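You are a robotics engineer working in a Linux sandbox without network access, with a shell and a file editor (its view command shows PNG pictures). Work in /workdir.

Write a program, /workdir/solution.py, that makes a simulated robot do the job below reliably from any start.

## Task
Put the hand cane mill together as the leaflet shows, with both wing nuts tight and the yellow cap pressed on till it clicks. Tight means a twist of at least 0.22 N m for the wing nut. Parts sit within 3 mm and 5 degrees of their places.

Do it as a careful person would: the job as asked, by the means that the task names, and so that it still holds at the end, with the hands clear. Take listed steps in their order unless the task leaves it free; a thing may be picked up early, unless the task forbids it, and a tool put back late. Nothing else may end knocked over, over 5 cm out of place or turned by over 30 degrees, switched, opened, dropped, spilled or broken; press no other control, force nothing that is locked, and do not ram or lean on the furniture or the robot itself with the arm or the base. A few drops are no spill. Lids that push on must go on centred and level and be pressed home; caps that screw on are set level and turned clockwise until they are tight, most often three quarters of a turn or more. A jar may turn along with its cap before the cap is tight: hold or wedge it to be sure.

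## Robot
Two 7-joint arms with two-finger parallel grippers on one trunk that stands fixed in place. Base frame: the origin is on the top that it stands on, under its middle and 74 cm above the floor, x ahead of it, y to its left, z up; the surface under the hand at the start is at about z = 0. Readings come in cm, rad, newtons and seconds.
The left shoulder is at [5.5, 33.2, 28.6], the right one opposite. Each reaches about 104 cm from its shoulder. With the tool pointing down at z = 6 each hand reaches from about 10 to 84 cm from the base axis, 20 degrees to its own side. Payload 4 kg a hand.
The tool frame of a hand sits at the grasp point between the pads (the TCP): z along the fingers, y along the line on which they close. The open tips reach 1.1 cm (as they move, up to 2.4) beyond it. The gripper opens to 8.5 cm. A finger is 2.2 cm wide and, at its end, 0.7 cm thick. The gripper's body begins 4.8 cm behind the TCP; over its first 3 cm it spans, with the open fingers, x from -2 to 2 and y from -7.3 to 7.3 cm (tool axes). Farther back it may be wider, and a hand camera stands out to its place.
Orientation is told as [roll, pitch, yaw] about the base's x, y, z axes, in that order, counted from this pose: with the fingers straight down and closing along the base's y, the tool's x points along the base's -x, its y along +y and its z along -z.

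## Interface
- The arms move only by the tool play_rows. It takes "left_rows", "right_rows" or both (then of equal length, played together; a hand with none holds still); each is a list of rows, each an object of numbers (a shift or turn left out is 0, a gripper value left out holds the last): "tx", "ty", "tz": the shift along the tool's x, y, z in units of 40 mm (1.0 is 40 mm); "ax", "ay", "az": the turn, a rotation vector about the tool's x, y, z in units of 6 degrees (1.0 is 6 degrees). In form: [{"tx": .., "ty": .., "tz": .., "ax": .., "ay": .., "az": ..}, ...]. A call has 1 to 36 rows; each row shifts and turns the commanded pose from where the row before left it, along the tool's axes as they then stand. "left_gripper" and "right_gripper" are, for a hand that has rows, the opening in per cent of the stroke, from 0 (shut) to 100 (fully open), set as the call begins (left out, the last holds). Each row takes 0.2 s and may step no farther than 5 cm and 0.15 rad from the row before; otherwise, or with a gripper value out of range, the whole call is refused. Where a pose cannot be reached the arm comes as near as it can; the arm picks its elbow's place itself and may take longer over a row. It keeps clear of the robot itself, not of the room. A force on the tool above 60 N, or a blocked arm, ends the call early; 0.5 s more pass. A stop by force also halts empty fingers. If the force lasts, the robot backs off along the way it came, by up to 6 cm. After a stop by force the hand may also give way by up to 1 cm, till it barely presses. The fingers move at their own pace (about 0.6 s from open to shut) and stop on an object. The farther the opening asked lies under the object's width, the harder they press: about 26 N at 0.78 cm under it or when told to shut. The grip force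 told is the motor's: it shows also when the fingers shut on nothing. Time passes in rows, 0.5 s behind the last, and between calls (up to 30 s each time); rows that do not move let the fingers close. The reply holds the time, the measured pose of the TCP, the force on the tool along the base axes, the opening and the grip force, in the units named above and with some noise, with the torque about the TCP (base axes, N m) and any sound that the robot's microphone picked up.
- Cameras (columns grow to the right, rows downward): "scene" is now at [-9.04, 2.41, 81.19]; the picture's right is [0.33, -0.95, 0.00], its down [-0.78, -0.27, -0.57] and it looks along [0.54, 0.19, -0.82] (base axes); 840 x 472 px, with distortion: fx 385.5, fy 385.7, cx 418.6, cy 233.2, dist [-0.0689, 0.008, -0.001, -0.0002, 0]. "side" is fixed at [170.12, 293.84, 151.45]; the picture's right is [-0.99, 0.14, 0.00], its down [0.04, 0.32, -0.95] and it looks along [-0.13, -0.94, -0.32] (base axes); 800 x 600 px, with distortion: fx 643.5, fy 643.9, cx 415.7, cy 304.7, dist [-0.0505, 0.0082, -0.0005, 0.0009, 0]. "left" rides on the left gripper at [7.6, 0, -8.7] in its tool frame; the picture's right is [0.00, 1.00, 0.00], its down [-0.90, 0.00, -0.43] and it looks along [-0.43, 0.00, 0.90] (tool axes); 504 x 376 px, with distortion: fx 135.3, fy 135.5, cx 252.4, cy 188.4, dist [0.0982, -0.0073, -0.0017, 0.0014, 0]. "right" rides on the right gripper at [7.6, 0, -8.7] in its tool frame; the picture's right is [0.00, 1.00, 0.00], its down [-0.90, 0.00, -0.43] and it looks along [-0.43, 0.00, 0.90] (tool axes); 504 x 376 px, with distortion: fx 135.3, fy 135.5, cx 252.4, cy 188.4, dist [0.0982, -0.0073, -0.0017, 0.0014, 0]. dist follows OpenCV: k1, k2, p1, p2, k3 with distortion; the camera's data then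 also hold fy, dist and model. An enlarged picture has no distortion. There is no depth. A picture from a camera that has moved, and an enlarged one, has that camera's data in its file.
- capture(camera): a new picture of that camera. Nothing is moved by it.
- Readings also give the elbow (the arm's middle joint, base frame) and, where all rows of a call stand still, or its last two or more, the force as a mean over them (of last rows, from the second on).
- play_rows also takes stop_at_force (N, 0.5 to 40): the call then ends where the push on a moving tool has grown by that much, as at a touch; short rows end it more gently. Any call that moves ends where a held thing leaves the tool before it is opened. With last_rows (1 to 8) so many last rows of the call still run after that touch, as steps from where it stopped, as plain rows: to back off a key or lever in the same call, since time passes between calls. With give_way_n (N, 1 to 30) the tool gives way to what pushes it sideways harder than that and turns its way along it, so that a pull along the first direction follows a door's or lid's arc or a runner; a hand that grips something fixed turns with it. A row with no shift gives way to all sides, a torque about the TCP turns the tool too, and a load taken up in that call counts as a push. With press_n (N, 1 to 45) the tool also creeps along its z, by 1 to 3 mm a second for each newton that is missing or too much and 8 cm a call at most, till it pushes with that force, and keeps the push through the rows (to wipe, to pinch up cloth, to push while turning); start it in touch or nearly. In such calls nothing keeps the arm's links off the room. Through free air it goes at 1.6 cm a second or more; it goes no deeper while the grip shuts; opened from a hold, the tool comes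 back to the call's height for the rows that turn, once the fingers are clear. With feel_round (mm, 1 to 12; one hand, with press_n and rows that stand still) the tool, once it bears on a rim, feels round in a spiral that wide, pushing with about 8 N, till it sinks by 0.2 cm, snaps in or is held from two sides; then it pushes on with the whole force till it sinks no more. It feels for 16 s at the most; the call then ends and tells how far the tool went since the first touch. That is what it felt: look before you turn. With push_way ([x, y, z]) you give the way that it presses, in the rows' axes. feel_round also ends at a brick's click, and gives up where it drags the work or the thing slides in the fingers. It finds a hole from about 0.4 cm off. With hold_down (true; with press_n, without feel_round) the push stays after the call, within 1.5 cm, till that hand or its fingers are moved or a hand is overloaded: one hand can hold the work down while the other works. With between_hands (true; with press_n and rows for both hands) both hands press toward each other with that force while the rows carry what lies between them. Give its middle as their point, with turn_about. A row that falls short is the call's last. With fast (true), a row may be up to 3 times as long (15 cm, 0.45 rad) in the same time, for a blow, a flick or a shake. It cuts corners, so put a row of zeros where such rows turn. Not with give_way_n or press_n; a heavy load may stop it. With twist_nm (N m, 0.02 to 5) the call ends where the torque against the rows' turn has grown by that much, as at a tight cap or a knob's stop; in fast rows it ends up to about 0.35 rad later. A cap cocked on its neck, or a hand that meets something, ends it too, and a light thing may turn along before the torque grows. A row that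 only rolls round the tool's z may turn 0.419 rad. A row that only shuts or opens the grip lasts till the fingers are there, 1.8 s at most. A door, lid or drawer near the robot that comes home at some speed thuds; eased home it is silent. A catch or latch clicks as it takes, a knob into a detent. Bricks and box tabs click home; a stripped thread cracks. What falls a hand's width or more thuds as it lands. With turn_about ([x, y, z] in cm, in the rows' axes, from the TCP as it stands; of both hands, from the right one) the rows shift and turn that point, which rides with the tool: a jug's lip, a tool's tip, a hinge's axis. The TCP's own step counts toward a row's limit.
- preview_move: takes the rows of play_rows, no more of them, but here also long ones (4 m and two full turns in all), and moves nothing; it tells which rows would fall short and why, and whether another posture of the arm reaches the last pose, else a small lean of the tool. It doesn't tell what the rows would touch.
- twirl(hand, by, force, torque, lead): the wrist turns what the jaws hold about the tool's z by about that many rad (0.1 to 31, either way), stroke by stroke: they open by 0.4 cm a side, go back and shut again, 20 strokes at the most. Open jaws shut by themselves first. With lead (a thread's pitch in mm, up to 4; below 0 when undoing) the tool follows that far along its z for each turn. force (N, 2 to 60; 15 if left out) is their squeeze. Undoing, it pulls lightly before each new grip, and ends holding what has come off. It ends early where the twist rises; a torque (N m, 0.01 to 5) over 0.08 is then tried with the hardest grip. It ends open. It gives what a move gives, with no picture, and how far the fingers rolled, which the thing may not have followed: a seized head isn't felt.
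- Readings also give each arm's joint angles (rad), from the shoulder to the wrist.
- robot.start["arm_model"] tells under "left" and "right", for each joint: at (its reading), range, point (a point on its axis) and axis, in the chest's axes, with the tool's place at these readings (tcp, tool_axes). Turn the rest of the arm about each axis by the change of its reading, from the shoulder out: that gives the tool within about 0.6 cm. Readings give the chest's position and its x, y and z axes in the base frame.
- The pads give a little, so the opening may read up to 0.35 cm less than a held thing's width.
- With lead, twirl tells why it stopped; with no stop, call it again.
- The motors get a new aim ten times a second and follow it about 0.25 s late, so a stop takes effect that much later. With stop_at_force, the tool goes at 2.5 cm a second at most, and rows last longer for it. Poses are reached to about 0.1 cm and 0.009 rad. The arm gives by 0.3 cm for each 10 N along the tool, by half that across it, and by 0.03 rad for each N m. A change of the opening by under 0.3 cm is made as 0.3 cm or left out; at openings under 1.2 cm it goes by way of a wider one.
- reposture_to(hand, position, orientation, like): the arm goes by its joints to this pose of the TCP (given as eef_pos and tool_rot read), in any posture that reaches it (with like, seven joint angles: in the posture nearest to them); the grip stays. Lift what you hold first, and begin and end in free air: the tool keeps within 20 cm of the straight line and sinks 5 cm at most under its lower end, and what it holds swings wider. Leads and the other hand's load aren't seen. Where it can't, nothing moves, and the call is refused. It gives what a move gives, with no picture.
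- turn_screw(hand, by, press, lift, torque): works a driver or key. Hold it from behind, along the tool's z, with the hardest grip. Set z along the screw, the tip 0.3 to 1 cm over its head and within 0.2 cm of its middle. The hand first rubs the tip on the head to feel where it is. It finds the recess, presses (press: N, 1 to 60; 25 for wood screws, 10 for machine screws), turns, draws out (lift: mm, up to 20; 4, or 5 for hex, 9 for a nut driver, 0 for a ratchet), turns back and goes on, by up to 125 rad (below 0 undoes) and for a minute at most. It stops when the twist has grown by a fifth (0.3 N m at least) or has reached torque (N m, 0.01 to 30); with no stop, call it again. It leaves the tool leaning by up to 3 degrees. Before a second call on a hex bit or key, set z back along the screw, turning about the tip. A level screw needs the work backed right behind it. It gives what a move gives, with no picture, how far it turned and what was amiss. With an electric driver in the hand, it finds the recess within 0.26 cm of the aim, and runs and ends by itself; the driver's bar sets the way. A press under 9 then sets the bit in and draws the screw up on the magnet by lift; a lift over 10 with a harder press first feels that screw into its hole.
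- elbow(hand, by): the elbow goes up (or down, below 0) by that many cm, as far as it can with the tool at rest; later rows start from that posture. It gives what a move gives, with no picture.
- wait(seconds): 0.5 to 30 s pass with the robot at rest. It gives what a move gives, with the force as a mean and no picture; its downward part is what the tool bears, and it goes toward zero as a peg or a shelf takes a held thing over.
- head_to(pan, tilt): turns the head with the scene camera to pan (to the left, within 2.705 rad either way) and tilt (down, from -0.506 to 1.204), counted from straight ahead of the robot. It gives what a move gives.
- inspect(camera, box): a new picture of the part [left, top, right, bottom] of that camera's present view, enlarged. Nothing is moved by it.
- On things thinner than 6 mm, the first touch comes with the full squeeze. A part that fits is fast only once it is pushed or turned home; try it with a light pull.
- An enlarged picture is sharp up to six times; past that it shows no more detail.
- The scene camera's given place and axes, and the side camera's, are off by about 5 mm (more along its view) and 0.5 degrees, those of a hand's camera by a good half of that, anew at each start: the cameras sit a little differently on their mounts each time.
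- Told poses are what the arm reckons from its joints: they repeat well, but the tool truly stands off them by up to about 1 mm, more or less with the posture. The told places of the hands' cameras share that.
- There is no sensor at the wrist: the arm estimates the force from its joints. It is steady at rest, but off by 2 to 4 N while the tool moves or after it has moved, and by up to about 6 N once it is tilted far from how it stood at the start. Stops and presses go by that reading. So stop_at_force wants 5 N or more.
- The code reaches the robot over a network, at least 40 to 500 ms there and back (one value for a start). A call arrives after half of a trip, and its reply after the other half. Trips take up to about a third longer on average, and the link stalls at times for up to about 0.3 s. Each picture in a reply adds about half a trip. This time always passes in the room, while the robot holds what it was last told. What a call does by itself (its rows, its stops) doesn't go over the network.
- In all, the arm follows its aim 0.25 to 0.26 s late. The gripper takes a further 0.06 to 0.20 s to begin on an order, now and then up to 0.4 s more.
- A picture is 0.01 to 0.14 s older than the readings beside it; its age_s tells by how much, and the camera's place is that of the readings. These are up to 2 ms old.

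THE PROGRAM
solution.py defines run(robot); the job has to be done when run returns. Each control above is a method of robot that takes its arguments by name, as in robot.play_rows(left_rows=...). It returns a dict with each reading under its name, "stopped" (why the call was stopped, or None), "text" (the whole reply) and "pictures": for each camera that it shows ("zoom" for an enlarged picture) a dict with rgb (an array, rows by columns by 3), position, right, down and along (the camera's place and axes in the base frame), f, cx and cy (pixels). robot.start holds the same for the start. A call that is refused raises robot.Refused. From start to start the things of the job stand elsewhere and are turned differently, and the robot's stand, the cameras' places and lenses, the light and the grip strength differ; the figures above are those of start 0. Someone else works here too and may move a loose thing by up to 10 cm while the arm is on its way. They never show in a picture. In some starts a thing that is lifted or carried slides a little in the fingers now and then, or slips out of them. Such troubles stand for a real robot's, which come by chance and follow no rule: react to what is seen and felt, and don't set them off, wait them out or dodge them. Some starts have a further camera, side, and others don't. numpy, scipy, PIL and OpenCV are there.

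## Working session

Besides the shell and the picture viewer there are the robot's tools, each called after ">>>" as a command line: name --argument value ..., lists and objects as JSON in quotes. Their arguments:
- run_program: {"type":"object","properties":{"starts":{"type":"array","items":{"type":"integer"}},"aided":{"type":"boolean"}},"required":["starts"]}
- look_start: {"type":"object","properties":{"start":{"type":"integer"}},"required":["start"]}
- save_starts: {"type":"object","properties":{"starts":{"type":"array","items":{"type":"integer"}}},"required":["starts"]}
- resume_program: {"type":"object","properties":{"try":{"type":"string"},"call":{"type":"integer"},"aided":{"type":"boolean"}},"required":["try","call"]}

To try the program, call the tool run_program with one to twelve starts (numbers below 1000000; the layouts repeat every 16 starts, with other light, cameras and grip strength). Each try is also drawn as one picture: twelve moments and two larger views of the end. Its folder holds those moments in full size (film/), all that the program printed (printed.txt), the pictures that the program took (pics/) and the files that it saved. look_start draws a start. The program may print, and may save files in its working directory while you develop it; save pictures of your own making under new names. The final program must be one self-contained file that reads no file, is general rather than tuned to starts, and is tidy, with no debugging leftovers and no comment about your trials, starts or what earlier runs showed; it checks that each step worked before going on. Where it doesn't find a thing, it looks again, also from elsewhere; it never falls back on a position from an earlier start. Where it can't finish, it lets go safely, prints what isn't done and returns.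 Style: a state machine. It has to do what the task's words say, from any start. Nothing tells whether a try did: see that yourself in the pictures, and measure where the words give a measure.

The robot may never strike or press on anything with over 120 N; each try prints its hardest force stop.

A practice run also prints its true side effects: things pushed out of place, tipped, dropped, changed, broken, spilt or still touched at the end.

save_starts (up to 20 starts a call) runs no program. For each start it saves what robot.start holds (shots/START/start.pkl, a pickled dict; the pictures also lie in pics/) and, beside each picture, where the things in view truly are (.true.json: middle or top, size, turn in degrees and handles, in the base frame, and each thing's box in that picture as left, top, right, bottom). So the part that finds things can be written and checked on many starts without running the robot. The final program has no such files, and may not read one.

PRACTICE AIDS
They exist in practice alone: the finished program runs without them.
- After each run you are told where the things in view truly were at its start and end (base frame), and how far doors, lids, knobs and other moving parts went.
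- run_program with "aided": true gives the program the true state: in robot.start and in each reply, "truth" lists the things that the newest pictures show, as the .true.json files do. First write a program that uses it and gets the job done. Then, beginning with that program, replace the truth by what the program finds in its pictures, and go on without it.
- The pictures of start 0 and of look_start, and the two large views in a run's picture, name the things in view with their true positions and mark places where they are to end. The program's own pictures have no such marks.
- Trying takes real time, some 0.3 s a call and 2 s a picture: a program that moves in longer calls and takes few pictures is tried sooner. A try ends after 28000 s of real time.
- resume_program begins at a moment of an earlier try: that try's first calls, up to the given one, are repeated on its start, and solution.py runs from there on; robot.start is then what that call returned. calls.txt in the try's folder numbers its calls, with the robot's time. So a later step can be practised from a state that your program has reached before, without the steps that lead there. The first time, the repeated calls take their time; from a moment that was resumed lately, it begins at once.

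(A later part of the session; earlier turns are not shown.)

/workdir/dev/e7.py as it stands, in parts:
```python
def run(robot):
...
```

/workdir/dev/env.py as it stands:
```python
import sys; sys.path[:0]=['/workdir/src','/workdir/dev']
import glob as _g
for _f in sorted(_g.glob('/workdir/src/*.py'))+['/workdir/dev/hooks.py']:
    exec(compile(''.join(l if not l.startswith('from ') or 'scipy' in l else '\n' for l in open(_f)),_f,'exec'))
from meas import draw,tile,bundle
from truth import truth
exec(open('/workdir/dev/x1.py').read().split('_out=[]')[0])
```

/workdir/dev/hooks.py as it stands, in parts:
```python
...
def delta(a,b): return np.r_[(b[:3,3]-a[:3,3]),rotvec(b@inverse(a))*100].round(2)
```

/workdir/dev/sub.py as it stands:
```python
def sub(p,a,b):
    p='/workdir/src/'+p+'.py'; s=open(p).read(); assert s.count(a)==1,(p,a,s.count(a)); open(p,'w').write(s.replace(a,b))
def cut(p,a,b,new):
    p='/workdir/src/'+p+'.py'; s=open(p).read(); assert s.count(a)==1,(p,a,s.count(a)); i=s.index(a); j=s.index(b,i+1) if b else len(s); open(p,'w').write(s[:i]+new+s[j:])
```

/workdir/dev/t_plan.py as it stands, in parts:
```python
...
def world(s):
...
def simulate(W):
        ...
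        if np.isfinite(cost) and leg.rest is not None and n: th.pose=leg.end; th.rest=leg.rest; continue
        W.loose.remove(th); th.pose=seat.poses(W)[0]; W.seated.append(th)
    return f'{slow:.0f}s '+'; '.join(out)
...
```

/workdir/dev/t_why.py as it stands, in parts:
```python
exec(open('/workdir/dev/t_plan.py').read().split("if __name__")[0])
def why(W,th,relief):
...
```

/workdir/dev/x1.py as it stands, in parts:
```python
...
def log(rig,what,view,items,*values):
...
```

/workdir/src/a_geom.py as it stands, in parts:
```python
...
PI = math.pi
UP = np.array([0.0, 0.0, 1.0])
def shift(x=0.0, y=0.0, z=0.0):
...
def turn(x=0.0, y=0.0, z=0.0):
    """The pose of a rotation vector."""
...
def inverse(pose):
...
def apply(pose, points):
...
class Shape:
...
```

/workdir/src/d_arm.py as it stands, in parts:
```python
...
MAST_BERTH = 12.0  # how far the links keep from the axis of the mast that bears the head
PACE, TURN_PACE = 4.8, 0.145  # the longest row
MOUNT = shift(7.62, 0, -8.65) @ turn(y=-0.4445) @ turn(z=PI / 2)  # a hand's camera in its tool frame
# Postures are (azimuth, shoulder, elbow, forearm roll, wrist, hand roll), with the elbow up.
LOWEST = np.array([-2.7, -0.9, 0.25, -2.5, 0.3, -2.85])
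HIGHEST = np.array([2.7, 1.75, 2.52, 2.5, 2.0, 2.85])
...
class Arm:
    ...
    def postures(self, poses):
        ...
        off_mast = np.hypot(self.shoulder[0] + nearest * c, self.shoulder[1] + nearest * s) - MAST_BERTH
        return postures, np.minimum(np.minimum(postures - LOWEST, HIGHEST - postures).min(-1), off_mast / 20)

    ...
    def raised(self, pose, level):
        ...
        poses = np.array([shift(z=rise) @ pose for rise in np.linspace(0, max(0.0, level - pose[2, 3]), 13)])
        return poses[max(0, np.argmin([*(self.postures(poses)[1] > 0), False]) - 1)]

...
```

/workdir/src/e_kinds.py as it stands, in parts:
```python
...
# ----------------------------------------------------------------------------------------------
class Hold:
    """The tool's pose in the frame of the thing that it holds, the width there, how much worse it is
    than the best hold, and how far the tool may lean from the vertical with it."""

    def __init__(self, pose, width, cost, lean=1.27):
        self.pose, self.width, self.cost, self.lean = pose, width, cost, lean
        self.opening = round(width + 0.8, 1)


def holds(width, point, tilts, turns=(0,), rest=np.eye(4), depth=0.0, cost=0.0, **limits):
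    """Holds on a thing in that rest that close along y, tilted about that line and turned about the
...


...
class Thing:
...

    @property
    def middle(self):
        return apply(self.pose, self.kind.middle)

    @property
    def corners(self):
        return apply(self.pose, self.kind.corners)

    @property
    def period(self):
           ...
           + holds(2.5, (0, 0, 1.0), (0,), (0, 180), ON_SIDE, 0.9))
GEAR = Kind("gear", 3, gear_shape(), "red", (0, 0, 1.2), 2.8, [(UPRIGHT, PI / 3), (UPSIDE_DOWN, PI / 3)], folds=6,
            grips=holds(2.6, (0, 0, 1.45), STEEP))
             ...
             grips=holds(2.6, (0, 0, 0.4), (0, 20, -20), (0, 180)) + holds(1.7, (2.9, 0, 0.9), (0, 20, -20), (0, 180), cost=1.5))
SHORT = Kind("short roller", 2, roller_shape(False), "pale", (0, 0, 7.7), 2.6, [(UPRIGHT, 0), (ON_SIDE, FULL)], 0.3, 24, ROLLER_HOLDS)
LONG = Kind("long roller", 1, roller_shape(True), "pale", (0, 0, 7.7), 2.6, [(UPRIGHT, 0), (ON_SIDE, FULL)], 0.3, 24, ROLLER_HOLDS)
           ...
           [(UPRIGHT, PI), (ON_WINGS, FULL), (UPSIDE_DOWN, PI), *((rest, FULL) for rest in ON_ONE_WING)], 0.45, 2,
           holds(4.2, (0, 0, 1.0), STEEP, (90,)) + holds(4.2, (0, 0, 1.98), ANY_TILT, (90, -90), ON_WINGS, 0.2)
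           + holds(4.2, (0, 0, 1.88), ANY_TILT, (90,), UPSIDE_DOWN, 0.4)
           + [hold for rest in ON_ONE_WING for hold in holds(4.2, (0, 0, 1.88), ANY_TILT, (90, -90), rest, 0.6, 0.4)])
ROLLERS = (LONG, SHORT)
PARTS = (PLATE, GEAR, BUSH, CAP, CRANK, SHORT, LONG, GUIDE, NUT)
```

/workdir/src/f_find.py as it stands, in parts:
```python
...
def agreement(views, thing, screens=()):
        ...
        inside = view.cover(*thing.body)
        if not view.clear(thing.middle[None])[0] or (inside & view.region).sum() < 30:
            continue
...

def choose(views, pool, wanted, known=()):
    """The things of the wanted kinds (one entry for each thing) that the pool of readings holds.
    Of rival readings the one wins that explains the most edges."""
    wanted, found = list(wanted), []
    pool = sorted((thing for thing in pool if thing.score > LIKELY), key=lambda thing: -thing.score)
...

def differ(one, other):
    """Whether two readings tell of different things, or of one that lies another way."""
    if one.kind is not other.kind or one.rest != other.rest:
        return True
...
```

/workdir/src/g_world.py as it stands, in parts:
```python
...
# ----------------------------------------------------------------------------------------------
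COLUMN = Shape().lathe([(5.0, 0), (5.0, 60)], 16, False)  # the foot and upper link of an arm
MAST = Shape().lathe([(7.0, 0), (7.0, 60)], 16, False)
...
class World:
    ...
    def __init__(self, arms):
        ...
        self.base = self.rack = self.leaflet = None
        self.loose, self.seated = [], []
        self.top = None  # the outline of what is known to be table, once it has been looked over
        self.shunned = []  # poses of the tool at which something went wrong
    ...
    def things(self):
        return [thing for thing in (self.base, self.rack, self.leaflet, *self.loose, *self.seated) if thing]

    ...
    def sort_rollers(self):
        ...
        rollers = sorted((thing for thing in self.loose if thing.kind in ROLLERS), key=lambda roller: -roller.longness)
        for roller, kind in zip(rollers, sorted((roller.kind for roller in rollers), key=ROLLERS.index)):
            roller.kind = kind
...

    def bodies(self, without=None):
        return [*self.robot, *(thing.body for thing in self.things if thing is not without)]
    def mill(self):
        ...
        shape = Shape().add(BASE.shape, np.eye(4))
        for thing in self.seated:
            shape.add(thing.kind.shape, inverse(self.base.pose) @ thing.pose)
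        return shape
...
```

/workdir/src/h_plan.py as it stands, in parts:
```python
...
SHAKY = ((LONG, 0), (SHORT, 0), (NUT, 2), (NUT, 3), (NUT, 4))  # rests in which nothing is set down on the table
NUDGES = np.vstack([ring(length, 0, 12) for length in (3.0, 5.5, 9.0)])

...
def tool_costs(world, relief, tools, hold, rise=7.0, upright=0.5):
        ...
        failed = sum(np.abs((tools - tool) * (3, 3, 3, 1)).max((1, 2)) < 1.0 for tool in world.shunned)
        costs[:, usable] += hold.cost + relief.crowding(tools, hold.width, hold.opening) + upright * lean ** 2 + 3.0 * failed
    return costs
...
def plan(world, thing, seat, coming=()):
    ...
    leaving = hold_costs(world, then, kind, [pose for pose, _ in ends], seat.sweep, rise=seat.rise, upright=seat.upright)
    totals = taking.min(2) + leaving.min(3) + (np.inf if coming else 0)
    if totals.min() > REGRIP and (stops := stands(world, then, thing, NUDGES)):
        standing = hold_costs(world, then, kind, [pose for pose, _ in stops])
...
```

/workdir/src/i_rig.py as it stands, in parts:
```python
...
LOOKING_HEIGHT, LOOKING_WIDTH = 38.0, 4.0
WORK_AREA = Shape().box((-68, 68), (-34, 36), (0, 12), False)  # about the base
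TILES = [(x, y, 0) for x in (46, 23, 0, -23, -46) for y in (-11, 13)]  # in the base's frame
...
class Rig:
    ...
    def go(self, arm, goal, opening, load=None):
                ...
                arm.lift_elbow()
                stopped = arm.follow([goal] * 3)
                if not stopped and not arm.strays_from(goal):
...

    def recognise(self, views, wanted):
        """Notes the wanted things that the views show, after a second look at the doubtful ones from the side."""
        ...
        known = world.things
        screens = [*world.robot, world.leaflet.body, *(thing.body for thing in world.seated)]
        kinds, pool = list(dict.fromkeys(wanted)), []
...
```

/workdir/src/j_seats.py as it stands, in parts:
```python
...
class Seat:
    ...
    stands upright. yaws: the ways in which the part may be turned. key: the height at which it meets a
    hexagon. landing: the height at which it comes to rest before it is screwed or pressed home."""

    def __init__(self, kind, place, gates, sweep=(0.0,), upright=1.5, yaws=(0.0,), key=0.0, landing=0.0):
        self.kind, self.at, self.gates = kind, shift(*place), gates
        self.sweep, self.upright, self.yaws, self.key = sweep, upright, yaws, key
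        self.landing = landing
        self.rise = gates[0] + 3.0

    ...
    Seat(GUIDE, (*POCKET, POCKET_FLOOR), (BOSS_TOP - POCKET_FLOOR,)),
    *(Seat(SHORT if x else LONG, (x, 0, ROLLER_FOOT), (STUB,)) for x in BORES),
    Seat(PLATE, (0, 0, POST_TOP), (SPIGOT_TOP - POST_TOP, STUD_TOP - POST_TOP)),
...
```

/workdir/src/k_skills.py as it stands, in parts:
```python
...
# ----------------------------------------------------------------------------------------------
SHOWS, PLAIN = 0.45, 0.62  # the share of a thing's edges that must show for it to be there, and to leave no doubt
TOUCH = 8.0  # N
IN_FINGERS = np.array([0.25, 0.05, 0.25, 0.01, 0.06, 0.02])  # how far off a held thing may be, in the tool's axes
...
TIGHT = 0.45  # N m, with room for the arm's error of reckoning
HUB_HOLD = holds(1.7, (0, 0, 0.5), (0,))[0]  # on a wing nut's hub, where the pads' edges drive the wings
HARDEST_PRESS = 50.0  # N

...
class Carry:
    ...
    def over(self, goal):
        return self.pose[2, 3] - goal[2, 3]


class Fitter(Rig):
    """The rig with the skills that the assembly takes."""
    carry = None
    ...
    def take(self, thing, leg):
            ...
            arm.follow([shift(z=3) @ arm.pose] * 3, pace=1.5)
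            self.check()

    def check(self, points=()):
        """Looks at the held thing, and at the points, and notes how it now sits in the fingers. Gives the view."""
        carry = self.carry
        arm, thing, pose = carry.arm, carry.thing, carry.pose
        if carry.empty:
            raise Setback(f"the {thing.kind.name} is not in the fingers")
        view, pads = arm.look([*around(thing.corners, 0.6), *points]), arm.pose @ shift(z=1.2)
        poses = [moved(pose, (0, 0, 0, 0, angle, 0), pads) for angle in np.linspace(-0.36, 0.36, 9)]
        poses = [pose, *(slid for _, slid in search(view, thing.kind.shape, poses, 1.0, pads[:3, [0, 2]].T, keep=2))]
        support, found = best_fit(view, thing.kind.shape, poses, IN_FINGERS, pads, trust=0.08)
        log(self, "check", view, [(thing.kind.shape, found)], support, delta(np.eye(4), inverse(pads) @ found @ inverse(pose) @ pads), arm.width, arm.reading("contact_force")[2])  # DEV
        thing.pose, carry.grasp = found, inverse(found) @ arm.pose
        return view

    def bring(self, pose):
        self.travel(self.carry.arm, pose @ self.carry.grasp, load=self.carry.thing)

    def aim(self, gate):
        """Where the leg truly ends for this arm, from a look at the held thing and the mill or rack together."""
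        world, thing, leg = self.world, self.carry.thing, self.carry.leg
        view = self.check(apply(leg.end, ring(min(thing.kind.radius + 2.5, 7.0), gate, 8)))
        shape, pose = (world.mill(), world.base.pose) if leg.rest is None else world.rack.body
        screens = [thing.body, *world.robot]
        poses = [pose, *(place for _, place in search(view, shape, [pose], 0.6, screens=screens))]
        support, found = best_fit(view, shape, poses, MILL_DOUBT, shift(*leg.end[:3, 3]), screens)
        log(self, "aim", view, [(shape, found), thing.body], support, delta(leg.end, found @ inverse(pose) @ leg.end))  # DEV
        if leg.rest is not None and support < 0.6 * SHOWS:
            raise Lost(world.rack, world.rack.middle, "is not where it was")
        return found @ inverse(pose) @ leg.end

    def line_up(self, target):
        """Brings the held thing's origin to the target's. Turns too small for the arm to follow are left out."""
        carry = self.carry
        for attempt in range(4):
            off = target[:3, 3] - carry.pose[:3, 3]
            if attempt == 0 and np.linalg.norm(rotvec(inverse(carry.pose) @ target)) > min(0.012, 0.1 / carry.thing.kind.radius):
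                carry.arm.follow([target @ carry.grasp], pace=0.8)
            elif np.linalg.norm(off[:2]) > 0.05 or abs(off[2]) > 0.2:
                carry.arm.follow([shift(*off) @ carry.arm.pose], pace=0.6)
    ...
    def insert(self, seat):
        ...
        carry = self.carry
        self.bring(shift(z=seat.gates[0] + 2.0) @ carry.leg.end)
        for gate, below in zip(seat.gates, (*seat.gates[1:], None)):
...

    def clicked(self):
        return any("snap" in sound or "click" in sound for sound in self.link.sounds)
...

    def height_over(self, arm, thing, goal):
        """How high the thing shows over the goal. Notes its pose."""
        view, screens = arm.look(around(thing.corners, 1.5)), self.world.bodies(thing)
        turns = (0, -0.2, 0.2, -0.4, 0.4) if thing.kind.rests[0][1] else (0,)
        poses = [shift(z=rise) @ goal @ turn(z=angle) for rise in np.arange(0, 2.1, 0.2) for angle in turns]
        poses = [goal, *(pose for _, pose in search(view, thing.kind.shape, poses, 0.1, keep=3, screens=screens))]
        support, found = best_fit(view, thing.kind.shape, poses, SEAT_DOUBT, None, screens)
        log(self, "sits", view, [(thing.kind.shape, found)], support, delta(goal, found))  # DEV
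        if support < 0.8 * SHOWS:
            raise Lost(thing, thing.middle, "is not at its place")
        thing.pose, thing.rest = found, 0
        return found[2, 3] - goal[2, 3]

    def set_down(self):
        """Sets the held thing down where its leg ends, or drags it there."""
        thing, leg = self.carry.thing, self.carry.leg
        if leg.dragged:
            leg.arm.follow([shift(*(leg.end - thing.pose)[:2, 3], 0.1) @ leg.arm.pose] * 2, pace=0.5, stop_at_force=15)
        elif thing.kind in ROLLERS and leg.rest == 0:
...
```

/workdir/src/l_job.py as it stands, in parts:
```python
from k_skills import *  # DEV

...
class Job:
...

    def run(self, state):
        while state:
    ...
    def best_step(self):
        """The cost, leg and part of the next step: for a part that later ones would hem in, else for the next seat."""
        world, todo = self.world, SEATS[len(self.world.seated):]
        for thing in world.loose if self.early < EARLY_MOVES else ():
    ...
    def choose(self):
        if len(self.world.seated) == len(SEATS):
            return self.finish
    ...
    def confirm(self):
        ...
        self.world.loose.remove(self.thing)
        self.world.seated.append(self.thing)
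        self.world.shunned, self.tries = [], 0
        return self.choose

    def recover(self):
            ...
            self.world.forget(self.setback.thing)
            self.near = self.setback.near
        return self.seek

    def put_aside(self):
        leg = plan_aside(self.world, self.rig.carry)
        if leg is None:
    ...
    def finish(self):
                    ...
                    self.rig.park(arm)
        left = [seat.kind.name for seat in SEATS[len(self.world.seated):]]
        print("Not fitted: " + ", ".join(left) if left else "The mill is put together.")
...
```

```bash
cd /workdir && python3 - <<'E'
exec(open('/workdir/dev/sub.py').read())
sub('d_arm','LOWEST = np.array([-2.7, -0.9, 0.25,','LOWEST = np.array([-2.7, -0.9, 0.35,')
sub('d_arm','self.postures(poses)[1] > 0), False]','self.postures(poses)[1] > 0.08), False]')
# holds
cut('e_kinds','class Hold:','def holds(','''class Hold:
    """The tool's pose in the frame of the thing that it holds, the width there, how much worse it is than
    the best hold, how far the tool may lean from the vertical with it, and whether it is fit for the seat."""

    def __init__(self, pose, width, cost, lean=1.27, fits=True):
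        self.pose, self.width, self.cost, self.lean, self.fits = pose, width, cost, lean, fits
        self.opening = round(width + 0.8, 1)


''')
cut('e_kinds','GEAR = Kind(','SHORT = Kind(','''GEAR = Kind("gear", 3, gear_shape(), "red", (0, 0, 1.2), 2.8, [(UPRIGHT, PI / 3), (UPSIDE_DOWN, PI / 3), (ON_SIDE, FULL)], folds=6,
            grips=holds(2.6, (0, 0, 1.45), STEEP) + holds(5.8, (0, 0, 0.6), (45, -45), depth=0.35, cost=1.0, fits=False)
            + holds(5.8, (0, 0, 0.6), (45, -45), rest=UPSIDE_DOWN, depth=0.7, cost=1.0, fits=False))
CRANK = Kind("crank", 1, crank_shape(), "black", (4.5, 0, 1.4), 1.0, [(UPRIGHT, FULL), (ON_FACE, FULL), (ON_BACK, FULL)], 0.55,
             grips=holds(1.7, (2.3, 0, 0.9), (0, 20, -20), (180,)) + holds(1.7, (2.3, 0, 0.9), (0, 20, -20), cost=0.3)
             + holds(2.3, (11, 0, 4.3), (45, -45), (90, -90), depth=0.9, cost=1.0, fits=False))
''')
cut('e_kinds','           holds(4.2, (0, 0, 1.0), STEEP, (90,))','ROLLERS = (','''           holds(1.7, (0, 0, 0.4), STEEP) + holds(4.2, (0, 0, 1.98), ANY_TILT, (90, -90), ON_WINGS, 0.2, fits=False)
           + holds(4.2, (0, 0, 1.88), ANY_TILT, (90,), UPSIDE_DOWN, 0.4, fits=False)
           + [hold for rest in ON_ONE_WING for hold in holds(4.2, (0, 0, 1.88), ANY_TILT, (90, -90), rest, 0.6, 0.4, fits=False)])
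''')
# finding
sub('f_find','(inside & view.region).sum() < 30:','(inside & view.region).sum() < max(30, 0.35 * inside.sum()):')
cut('f_find','    wanted, found = list(wanted), []','def differ(','''    wanted, found = [family(kind) for kind in wanted], []
    pool = sorted((thing for thing in pool if thing.score > LIKELY), key=lambda thing: -thing.score)
    while pool := [thing for thing in pool if family(thing.kind) in wanted and not any(overlap(thing, other) for other in [*known, *found])]:
        near = showing(views, pool[0])
        found.append(max(rivals(pool[0], pool), key=lambda thing: (edge_hits(near, *thing.body) - 0.5).sum()))
        wanted.remove(family(found[-1].kind))
    return found


''')
sub('f_find','def choose(views,','''def family(kind):
    """The rollers count as one kind till they are compared."""
    return SHORT if kind is LONG else kind


def choose(views,''')
sub('f_find','    if one.kind is not other.kind or','    if family(one.kind) is not family(other.kind) or')
# world
sub('g_world','COLUMN = Shape().lathe([(5.0, 0), (5.0, 60)], 16, False)  # the foot and upper link of an arm','COLUMN = Shape().lathe([(5.0, 0), (7.3, 25), (7.3, 60)], 16, False)  # the foot and shoulder of an arm')
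sub('g_world','        self.loose, self.seated = [], []\n','        self.loose, self.seated = [], {}  # the seated parts by their seats\n')
sub('g_world','*self.loose, *self.seated) if thing]','*self.loose, *self.seated.values()) if thing]')
cut('g_world','        for roller, kind in zip(rollers, sorted(','    def bodies(','''        seated = [thing.kind for thing in self.seated.values()]
        kinds = [kind for kind in ROLLERS for _ in range(kind.count - seated.count(kind))]
        for roller, kind in zip(rollers, kinds[-len(rollers):] if rollers and rollers[0].longness < 0 else kinds):
            roller.kind = kind

    def forget(self, thing):
        self.loose = [other for other in self.loose if other is not thing]
        self.seated = {seat: other for seat, other in self.seated.items() if other is not thing}
        self.rack = None if thing is self.rack else self.rack

    def unsecured(self):
        """The seated parts that a knock could unseat: those with nothing over them, till the plate is on."""
        seated = list(self.seated.values())
        if any(thing.kind is PLATE for thing in seated):
            return []
        return [thing for thing in seated if not any(np.linalg.norm((other.middle - thing.middle)[:2]) < 1
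                                                     and other.middle[2] > thing.middle[2] for other in seated)]

''')
sub('g_world','        for thing in self.seated:\n','        for thing in self.seated.values():\n')
sub('h_plan',"    totals = taking.min(2) + leaving.min(3) + (np.inf if coming else 0)\n","    leaving[:, :, [not hold.fits for hold in kind.holds]] = np.inf\n    totals = taking.min(2) + leaving.min(3) + (np.inf if coming else 0)\n")
# rig
sub('i_rig','stopped = arm.follow([goal] * 3)','stopped = arm.follow([goal] * 3, stop_at_force=BUMP)')
sub('i_rig','WORK_AREA =','BUMP = 14.0  # N, at which the hand stops on its way down\nSHOWS, PLAIN = 0.45, 0.62  # the share of a thing\'s edges that must show for it to be there, and to leave no doubt\nWORK_AREA =')
sub('i_rig','for thing in world.seated)]','for thing in world.seated.values())]')
sub('i_rig','    def recognise(self','''    def looks_at(self, things, point):
        """Pictures of the things from several sides, each taken when it is asked for."""
        eyes = []
        for slant in (0.45, 0.6, 0.2):
            view = self.look_from(*self.viewpoint(point, slant, eyes), around(np.vstack([thing.corners for thing in things]), 2.5))
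            eyes.append(view.eye)
            yield view

    def review(self, things, point):
        """Forgets those of the things round the point that no longer show where they were. Tells whether there were any."""
        unseen, absent = list(things), []
        for view in self.looks_at(things, point) if things else ():
            for thing in list(unseen):
                screens = self.world.bodies(thing)
                hits = edge_hits([view], thing.kind.shape, closest_fit(view, thing, [thing.pose], 0.5, screens, 1).pose, screens)
                log(self, "review", view, [thing.body], thing.kind.name, len(hits), float(hits.mean()) if len(hits) else 0)  # DEV
                if len(hits) > 20:
                    unseen.remove(thing) if hits.mean() > SHOWS else absent.append(thing)
            if not unseen:
                break
        gone = [thing for thing in unseen if thing in absent]
        for thing in gone:
            self.world.forget(thing)
        return bool(gone)

    def recognise(self''')
# seats
sub('j_seats','''comes to rest before it is screwed or pressed home."""''','''comes to rest before it is screwed or pressed home.
    berth: how far beside the place it is brought down, to keep off its neighbours."""''')
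sub('j_seats','key=0.0, landing=0.0):','key=0.0, landing=0.0, berth=(0, 0, 0)):')
sub('j_seats','        self.landing = landing\n','        self.landing, self.berth = landing, berth\n')
sub('j_seats','(x, 0, ROLLER_FOOT), (STUB,)) for','(x, 0, ROLLER_FOOT), (STUB,), berth=(0.16 * x, 1.5, 0)) for')
# skills
sub('k_skills',"SHOWS, PLAIN = 0.45, 0.62  # the share of a thing's edges that must show for it to be there, and to leave no doubt\n","")
sub('k_skills',"HUB_HOLD = holds(1.7, (0, 0, 0.5), (0,))[0]  # on a wing nut's hub, where the pads' edges drive the wings\n","")
sub('k_skills','''        return self.pose[2, 3] - goal[2, 3]
''','''        return self.pose[2, 3] - goal[2, 3]

    def beside(self, goal):
        return np.linalg.norm((self.pose - goal)[:2, 3]) > 0.5
''')
sub('k_skills','''        self.bring(shift(z=seat.gates[0] + 2.0) @ carry.leg.end)''','''        self.bring(shift(*self.world.base.pose[:3, :3] @ seat.berth) @ shift(z=seat.gates[0] + 2.0) @ carry.leg.end)''')
sub('k_skills','''        thing.pose, carry.grasp = found, inverse(found) @ arm.pose
''','''        if support < 0.7 * SHOWS:
            raise Setback(f"the {thing.kind.name} has turned in the fingers")
        thing.pose, carry.grasp = found, inverse(found) @ arm.pose
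''')
cut('k_skills','            self.check()\n        return carry.over(goal) <','    def clicked(','''            self.check()
            if carry.beside(goal):
                break
            self.level()
        return carry.over(goal) < height + 0.3 and not carry.beside(goal)

    def level(self):
        """Sets the held thing upright about its origin, if it has tipped in the fingers."""
        pose = self.carry.pose
        if np.linalg.norm(pose[:2, 2]) > 0.02:
            upright = shift(*pose[:3, 3]) @ turn(z=heading(pose[:3, 0]))
            self.carry.arm.follow([upright @ self.carry.grasp], pace=0.4, stop_at_force=BUMP)
            log(self, "level", None, None, delta(upright, pose), delta(upright, self.carry.pose))  # DEV

    def holds_fast(self):
        """Tries the held thing with a light pull."""
        arm = self.carry.arm
        tool = arm.pose
        stopped = arm.follow([shift(z=0.9) @ tool], pace=0.15, stop_at_force=6.0)
        log(self, "pull", None, None, stopped and stopped[:90], delta(tool, arm.pose), arm.reading("contact_force"))  # DEV
        return bool(stopped) and arm.pose[2, 3] < tool[2, 3] + 0.6

    def screw_down(self, goal):
        """Starts the held wing nut on its thread and turns it by half turns till it twice resists the twist.
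        The pads hold its hub, and their edges drive its wings."""
        carry = self.carry
        arm, stud, hold = carry.arm, (goal + carry.pose)[:3, 3] / 2, carry.leg.hold.pose
        start = turn(z=heading((arm.pose @ inverse(hold))[:3, 0])) @ hold
        arm.circle([-PI], stud, press_n=6)
        carry.grasp = hold
        angle, total, resisted = PI, PI, False
        for stroke in range(22):
            back = PI if angle > PI - 0.2 else 0.0
            angle -= back
            foot = goal[2, 3] + max(0.0, THREAD_LENGTH - THREAD_PITCH * total / FULL)
            tool = shift(*stud[:2], foot) @ turn(z=-angle) @ start
            arm.grip(5.6)
            arm.circle([back], stud)
            arm.follow([tool])
            arm.grip(0)
            if not 0.3 < arm.width < 3.3:
                raise Setback("the wing nut is not on its stud")
            stopped = arm.circle([min(angle - PI, -0.8)], stud, 0.1, twist_nm=TIGHT)
            gone = wrap(rotvec(inverse(tool) @ arm.pose)[2] - PI / 2) + PI / 2
            angle, total = angle + gone, total + gone
            if stopped or stroke == 0: log(self, "stroke", None, None, stopped and stopped[:60], gone, total / FULL, arm.width, (arm.pose - tool)[:3, 3], arm.reading("contact_force"))  # DEV
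            if stopped and resisted and gone < 0.7:
                return
            if stroke == 2 and not self.holds_fast():
                raise Setback("the wing nut has not found its thread")
            resisted = bool(stopped)
        raise Setback("the wing nut does not get tight")

''')
cut('k_skills','    def height_over(','    def set_down(','''    def height_over(self, arm, thing, goal):
        """How high the thing shows over the goal, in a look from where the arm is or else from elsewhere. Notes its pose."""
        shape, screens, readings = thing.kind.shape, self.world.bodies(thing), []
        turns = (0, -0.2, 0.2, -0.4, 0.4) if thing.kind.rests[0][1] else (0,)
        raised = [shift(z=rise) @ goal @ turn(z=angle) for rise in np.arange(0, 2.1, 0.2) for angle in turns]
        for view in itertools.chain([arm.look(around(thing.corners, 1.5))], self.looks_at([thing], thing.middle)):
            poses = [goal, *(pose for _, pose in search(view, shape, raised, 0.3 if readings else 0.1, keep=3, screens=screens))]
            readings.append(best_fit(view, shape, poses, SEAT_DOUBT, None, screens))
            log(self, "sits", view, [(shape, readings[-1][1])], readings[-1][0], delta(goal, readings[-1][1]))  # DEV
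            if readings[-1][0] > PLAIN:
                break
        support, found = max(readings, key=lambda reading: reading[0])
        if support < SHOWS + 0.08:
            raise Lost(thing, thing.middle, "is not at its place")
        thing.pose, thing.rest = found, 0
        return found[2, 3] - goal[2, 3]

''')
# job
cut('l_job','''    @property
    def seat(self):''','    def run(self','''    @property
    def todo(self):
        return [seat for seat in SEATS if seat not in self.world.seated]

    @property
    def seat(self):
        return self.todo[0]

''')
sub('l_job','self.world, SEATS[len(self.world.seated):]','self.world, self.todo')
sub('l_job','if len(self.world.seated) == len(SEATS):','if not self.todo:')
sub('l_job','for seat in SEATS[len(self.world.seated):]]','for seat in self.todo]')
sub('l_job','''        self.world.seated.append(self.thing)
        self.world.shunned, self.tries = [], 0
        return self.choose
''','''        self.world.seated[self.seat] = self.thing
        self.world.shunned, self.tries = [], 0
        return self.review if self.todo and self.seat.kind is PLATE else self.choose

    def review(self):
        """Makes sure that the parts which stand free on the base are still there."""
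        while self.rig.review(self.world.unsecured(), apply(self.world.base.pose, 8 * UP)):
            self.near = self.world.base.middle
        return self.seek
''')
sub('l_job','''            self.near = self.setback.near
        return self.seek''','''            self.near = self.setback.near
        where = self.leg.arm.pose[:3, 3] if self.leg else self.near
        if not isinstance(self.setback, (Lost, Changed)):
            rig.review([thing for thing in self.world.loose if np.linalg.norm((thing.middle - where)[:2]) < 18], where * (1, 1, 0))
        return self.review if np.linalg.norm((self.world.base.middle - where)[:2]) < 25 else self.seek''')
s=open('dev/t_plan.py').read().replace("W.seated.append(th)","W.seated[seat]=th"); open('dev/t_plan.py','w').write(s)
E
(python3 dev/t_plan.py 0 1 2 3 4 5 6 7 > /tmp/p1.txt 2>&1 &  python3 dev/t_plan.py 8 9 10 11 12 13 14 15 > /tmp/p2.txt 2>&1; wait); cat /tmp/p1.txt /tmp/p2.txt | sed 's/wing [lr][0-9.]*([0-9>]*r[01]); //g' | cut -c1-220
```

```text
0 4s *plat l8.8D(20>20r0); shor l6.6(25>65r0); plat l3.2(20>20); wing nut FAIL; wing nut FAIL; gear l4.2(40>40); cap r4.7(20>20r0)
1 2s *plat r7.9D(20>20r0); shor l7.3(35>55r0); plat l2.9(20>20); bush r6.9(40>50r3); wing nut FAIL; wing nut FAIL
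2 2s plat l2.9(20>20); bush r3.2(20>20); wing nut FAIL; wing nut FAIL
3 2s *plat l7.5D(20>20r0); *cran l9.5D(40>40r0); plat l3.0(20>20); wing nut FAIL; wing nut FAIL; gear l3.7(40>40); cran l3.7(20>20); cap l4.4(20>20r0)
4 4s shor l10.6(0>0r1); shor r5.6(45>45r0); plat l2.9(20>20); wing nut FAIL; wing nut FAIL
5 2s *gear r10.6D(20>20r0); shor r5.7(25>65r0); plat l2.9(20>20); bush r3.0(20>20); wing nut FAIL; wing nut FAIL; cap l4.4(20>20r0)
6 2s shor r3.8(20>20); plat l5.3(20>20); wing nut FAIL; wing nut FAIL; gear l2.6(40>40); cran l4.2(20>20)
7 2s plat l3.0(20>20); wing nut FAIL; wing nut FAIL; gear r6.7(0>0r0); cap l4.4(20>20r0)
8 4s *shor l16.3D(20>20r1); shor r7.6(25>65r0); plat l3.2(20>20); bush l5.6(55>55); wing nut FAIL; wing nut FAIL; gear l2.9(40>40); cap l4.7(20>20r0)
9 2s shor r6.4(25>65r0); plat l4.2(20>20); wing nut FAIL; wing nut FAIL; cran l2.7(20>20)
10 2s plat r4.2(20>20); wing nut FAIL; wing nut FAIL; cran l3.2(0>0)
11 2s long r6.6(25>65r0); shor l6.7(35>55r0); plat l4.0(20>20); bush r8.2(55>35r3); bush l3.2(50>40); wing nut FAIL; wing nut FAIL; cran l4.6(20>20)
12 2s shor r12.8(0>0r1); shor r5.6(45>45r0); plat l2.9(20>20); bush r5.1(5>5r2); wing nut FAIL; wing nut FAIL; gear r3.2(20>20)
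13 2s *plat l8.8D(0>0r0); shor l6.0(35>55r0); plat l3.2(20>20); bush r4.0(20>20); wing nut FAIL; wing nut FAIL
14 2s *gear r5.6(20>20r0); plat r2.9(20>20); wing nut FAIL; wing nut FAIL
15 2s *gear r5.9(40>40r0); plat l3.1(20>20); bush r7.1(0>0r0); wing nut FAIL; wing nut FAIL
```

```bash
cd /workdir && python3 - <<'E'
exec(open('/workdir/dev/sub.py').read())
sub('h_plan','relief.crowding(tools, hold.width, hold.opening)','relief.crowding(tools, max(hold.width, STRADDLE), hold.opening)')
sub('h_plan','NUDGES =','STRADDLE = 2.4  # the opening that the ways are checked with at least, since the fingers may close round a stud\nNUDGES =')
E
(python3 dev/t_plan.py 0 1 2 3 4 5 6 7 > /tmp/p1.txt 2>&1 &  python3 dev/t_plan.py 8 9 10 11 12 13 14 15 > /tmp/p2.txt 2>&1; wait); cat /tmp/p1.txt /tmp/p2.txt | grep -o "^[0-9]* \|\*[a-z]* [^;]*\|[a-z ]*FAIL\|wing [^;]*" | tr '\n' ' ' | sed 's/wing //g' | cut -c1-1900
```

```text
0  *plat l8.8D(20>20r0) *l13.7D(20>20r1) l7.3(47>66r0) l11.4(0>0r1) l7.4(47>66r0) 1  *plat r7.9D(20>20r0) l11.3(0>0r1) l7.3(47>66r0) l14.1(40>40r1) l8.2(47>66r0) 2  l8.2(47>66r0) l11.5(0>0r1) l7.2(47>66r0) 3  *plat l7.5D(20>20r0) *cran l9.5D(40>40r0) l7.2(47>66r0) l11.7(20>20r1) l7.6(47>66r0) 4  *l19.9D(20>20r1) l8.2(47>66r0) l11.4(20>20r1) l7.3(47>66r0) 5  *gear r10.6D(20>20r0) l8.3(47>66r0) l11.6(20>20r1) r7.2(47>66r0) 6  l8.5(47>66r0)  nut FAIL 7  l9.0(47>66r0) l11.7(0>0r1) r7.7(47>66r0) 8  *shor l16.3D(20>20r1) l8.4(47>66r0) l11.4(0>0r1) r7.4(47>66r0) 9  l7.4(47>66r0) l11.2(0>0r1) r7.2(47>66r0) 10  l11.3(20>20r1) l7.2(47>66r0) l11.9(20>20r1) l7.2(47>66r0) 11  l8.7(47>66r0)  nut FAIL 12  l11.2(0>0r1) r7.2(47>66r0) l11.3(0>0r1) r7.2(47>66r0) 13  *plat l8.8D(0>0r0) l7.3(47>66r0) l12.6(47>47r1) l7.4(47>66r0) 14  *gear r5.6(20>20r0) l8.5(47>66r0) l12.0(20>20r1) l7.6(47>66r0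) 15  *gear r5.9(40>40r0) l11.3(20>20r1) l7.2(47>66r0) l12.0(20>20r1) l7.6(47>66r0) 
```

```bash
cd /workdir && python3 - <<'E'
exec(open('/workdir/dev/sub.py').read())
sub('g_world','COLUMN = Shape().lathe([(5.0, 0), (7.3, 25), (7.3, 60)], 16, False)  # the foot and shoulder of an arm','COLUMN = Shape().lathe([(5.0, 0), (5.0, 60)], 16, False)  # the foot and upper link of an arm')
sub('d_arm','PACE, TURN_PACE','''SHOULDER_BERTH = 11.5  # how far the hand's bulges keep from the axis of the other arm's shoulder
BULGES = np.array([(7.6, 0, -10.5, 1), (0, 3.5, -7, 1), (0, -3.5, -7, 1), (0, 0, -25, 1)]).T  # in the tool frame
PACE, TURN_PACE''')
sub('d_arm','''        return postures, np.minimum(np.minimum(postures - LOWEST, HIGHEST - postures).min(-1), off_mast / 20)''',
'''        bulges = poses[..., :2, :] @ BULGES - (self.shoulder[:2] * (1, -1))[:, None]
        off_shoulder = np.linalg.norm(bulges, axis=-2).min(-1) - SHOULDER_BERTH
        within = np.minimum(postures - LOWEST, HIGHEST - postures).min(-1)
        return postures, np.minimum.reduce([within, off_mast / 20, off_shoulder / 8])''')
E
(python3 dev/t_plan.py 0 1 2 3 4 5 6 7 > /tmp/p1.txt 2>&1 &  python3 dev/t_plan.py 8 9 10 11 12 13 14 15 > /tmp/p2.txt 2>&1; wait); cat /tmp/p1.txt /tmp/p2.txt | sed 's/wing [lr][0-9.]*([0-9>]*r[01]); //g; s/plat [lr][0-9.]*(20>20); //' | cut -c1-170; python3 dev/build.py dev/hooks.py dev/x1.py
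```

```text
0 3s *plat l8.8D(20>20r0); *wing l13.7D(20>20r1); shor l6.6(25>65r0); gear l4.2(40>40); cap r4.7(20>20r0)
1 1s *plat r7.9D(20>20r0); shor l7.3(35>55r0); bush r6.9(40>50r3); wing l8.4(47>66r0)
2 1s bush r3.2(20>20); wing l7.2(47>66r0)
3 1s *plat l7.5D(20>20r0); *cran l9.5D(40>40r0); gear l3.7(40>40); cran l3.7(20>20); cap l4.4(20>20r0)
4 1s *wing l19.9D(20>20r1); shor l10.6(0>0r1); shor r5.6(45>45r0); wing l7.3(47>66r0)
5 2s shor r5.7(25>65r0); bush r3.0(20>20); gear r6.9(20>20r0); cap l4.4(20>20r0)
6 1s shor l3.2(20>20); wing l3.5(0>0); gear l2.6(40>40); cran l4.2(20>20)
7 2s gear r6.7(0>0r0); cap l4.4(20>20r0)
8 4s *shor l16.3D(20>20r1); shor r7.6(25>65r0); bush l5.6(55>55); gear l2.6(40>40); cap l4.7(20>20r0)
9 1s shor r6.4(25>65r0); cran l2.7(20>20)
10 1s cran l3.2(0>0)
11 2s long r6.6(25>65r0); shor l6.7(35>55r0); bush r8.2(55>35r3); bush l3.2(50>40); wing l2.8(0>0); cran l4.6(20>20)
12 2s shor r12.8(0>0r1); shor r5.6(45>45r0); bush r5.1(5>5r2); gear r3.2(20>20)
13 1s *plat l8.8D(0>0r0); shor l6.0(35>55r0); bush r4.0(20>20); wing l7.4(47>66r0)
14 1s *gear r5.6(20>20r0); wing l7.6(47>66r0)
15 1s bush r7.1(0>0r0); gear l3.2(40>40)
2073 lines
```

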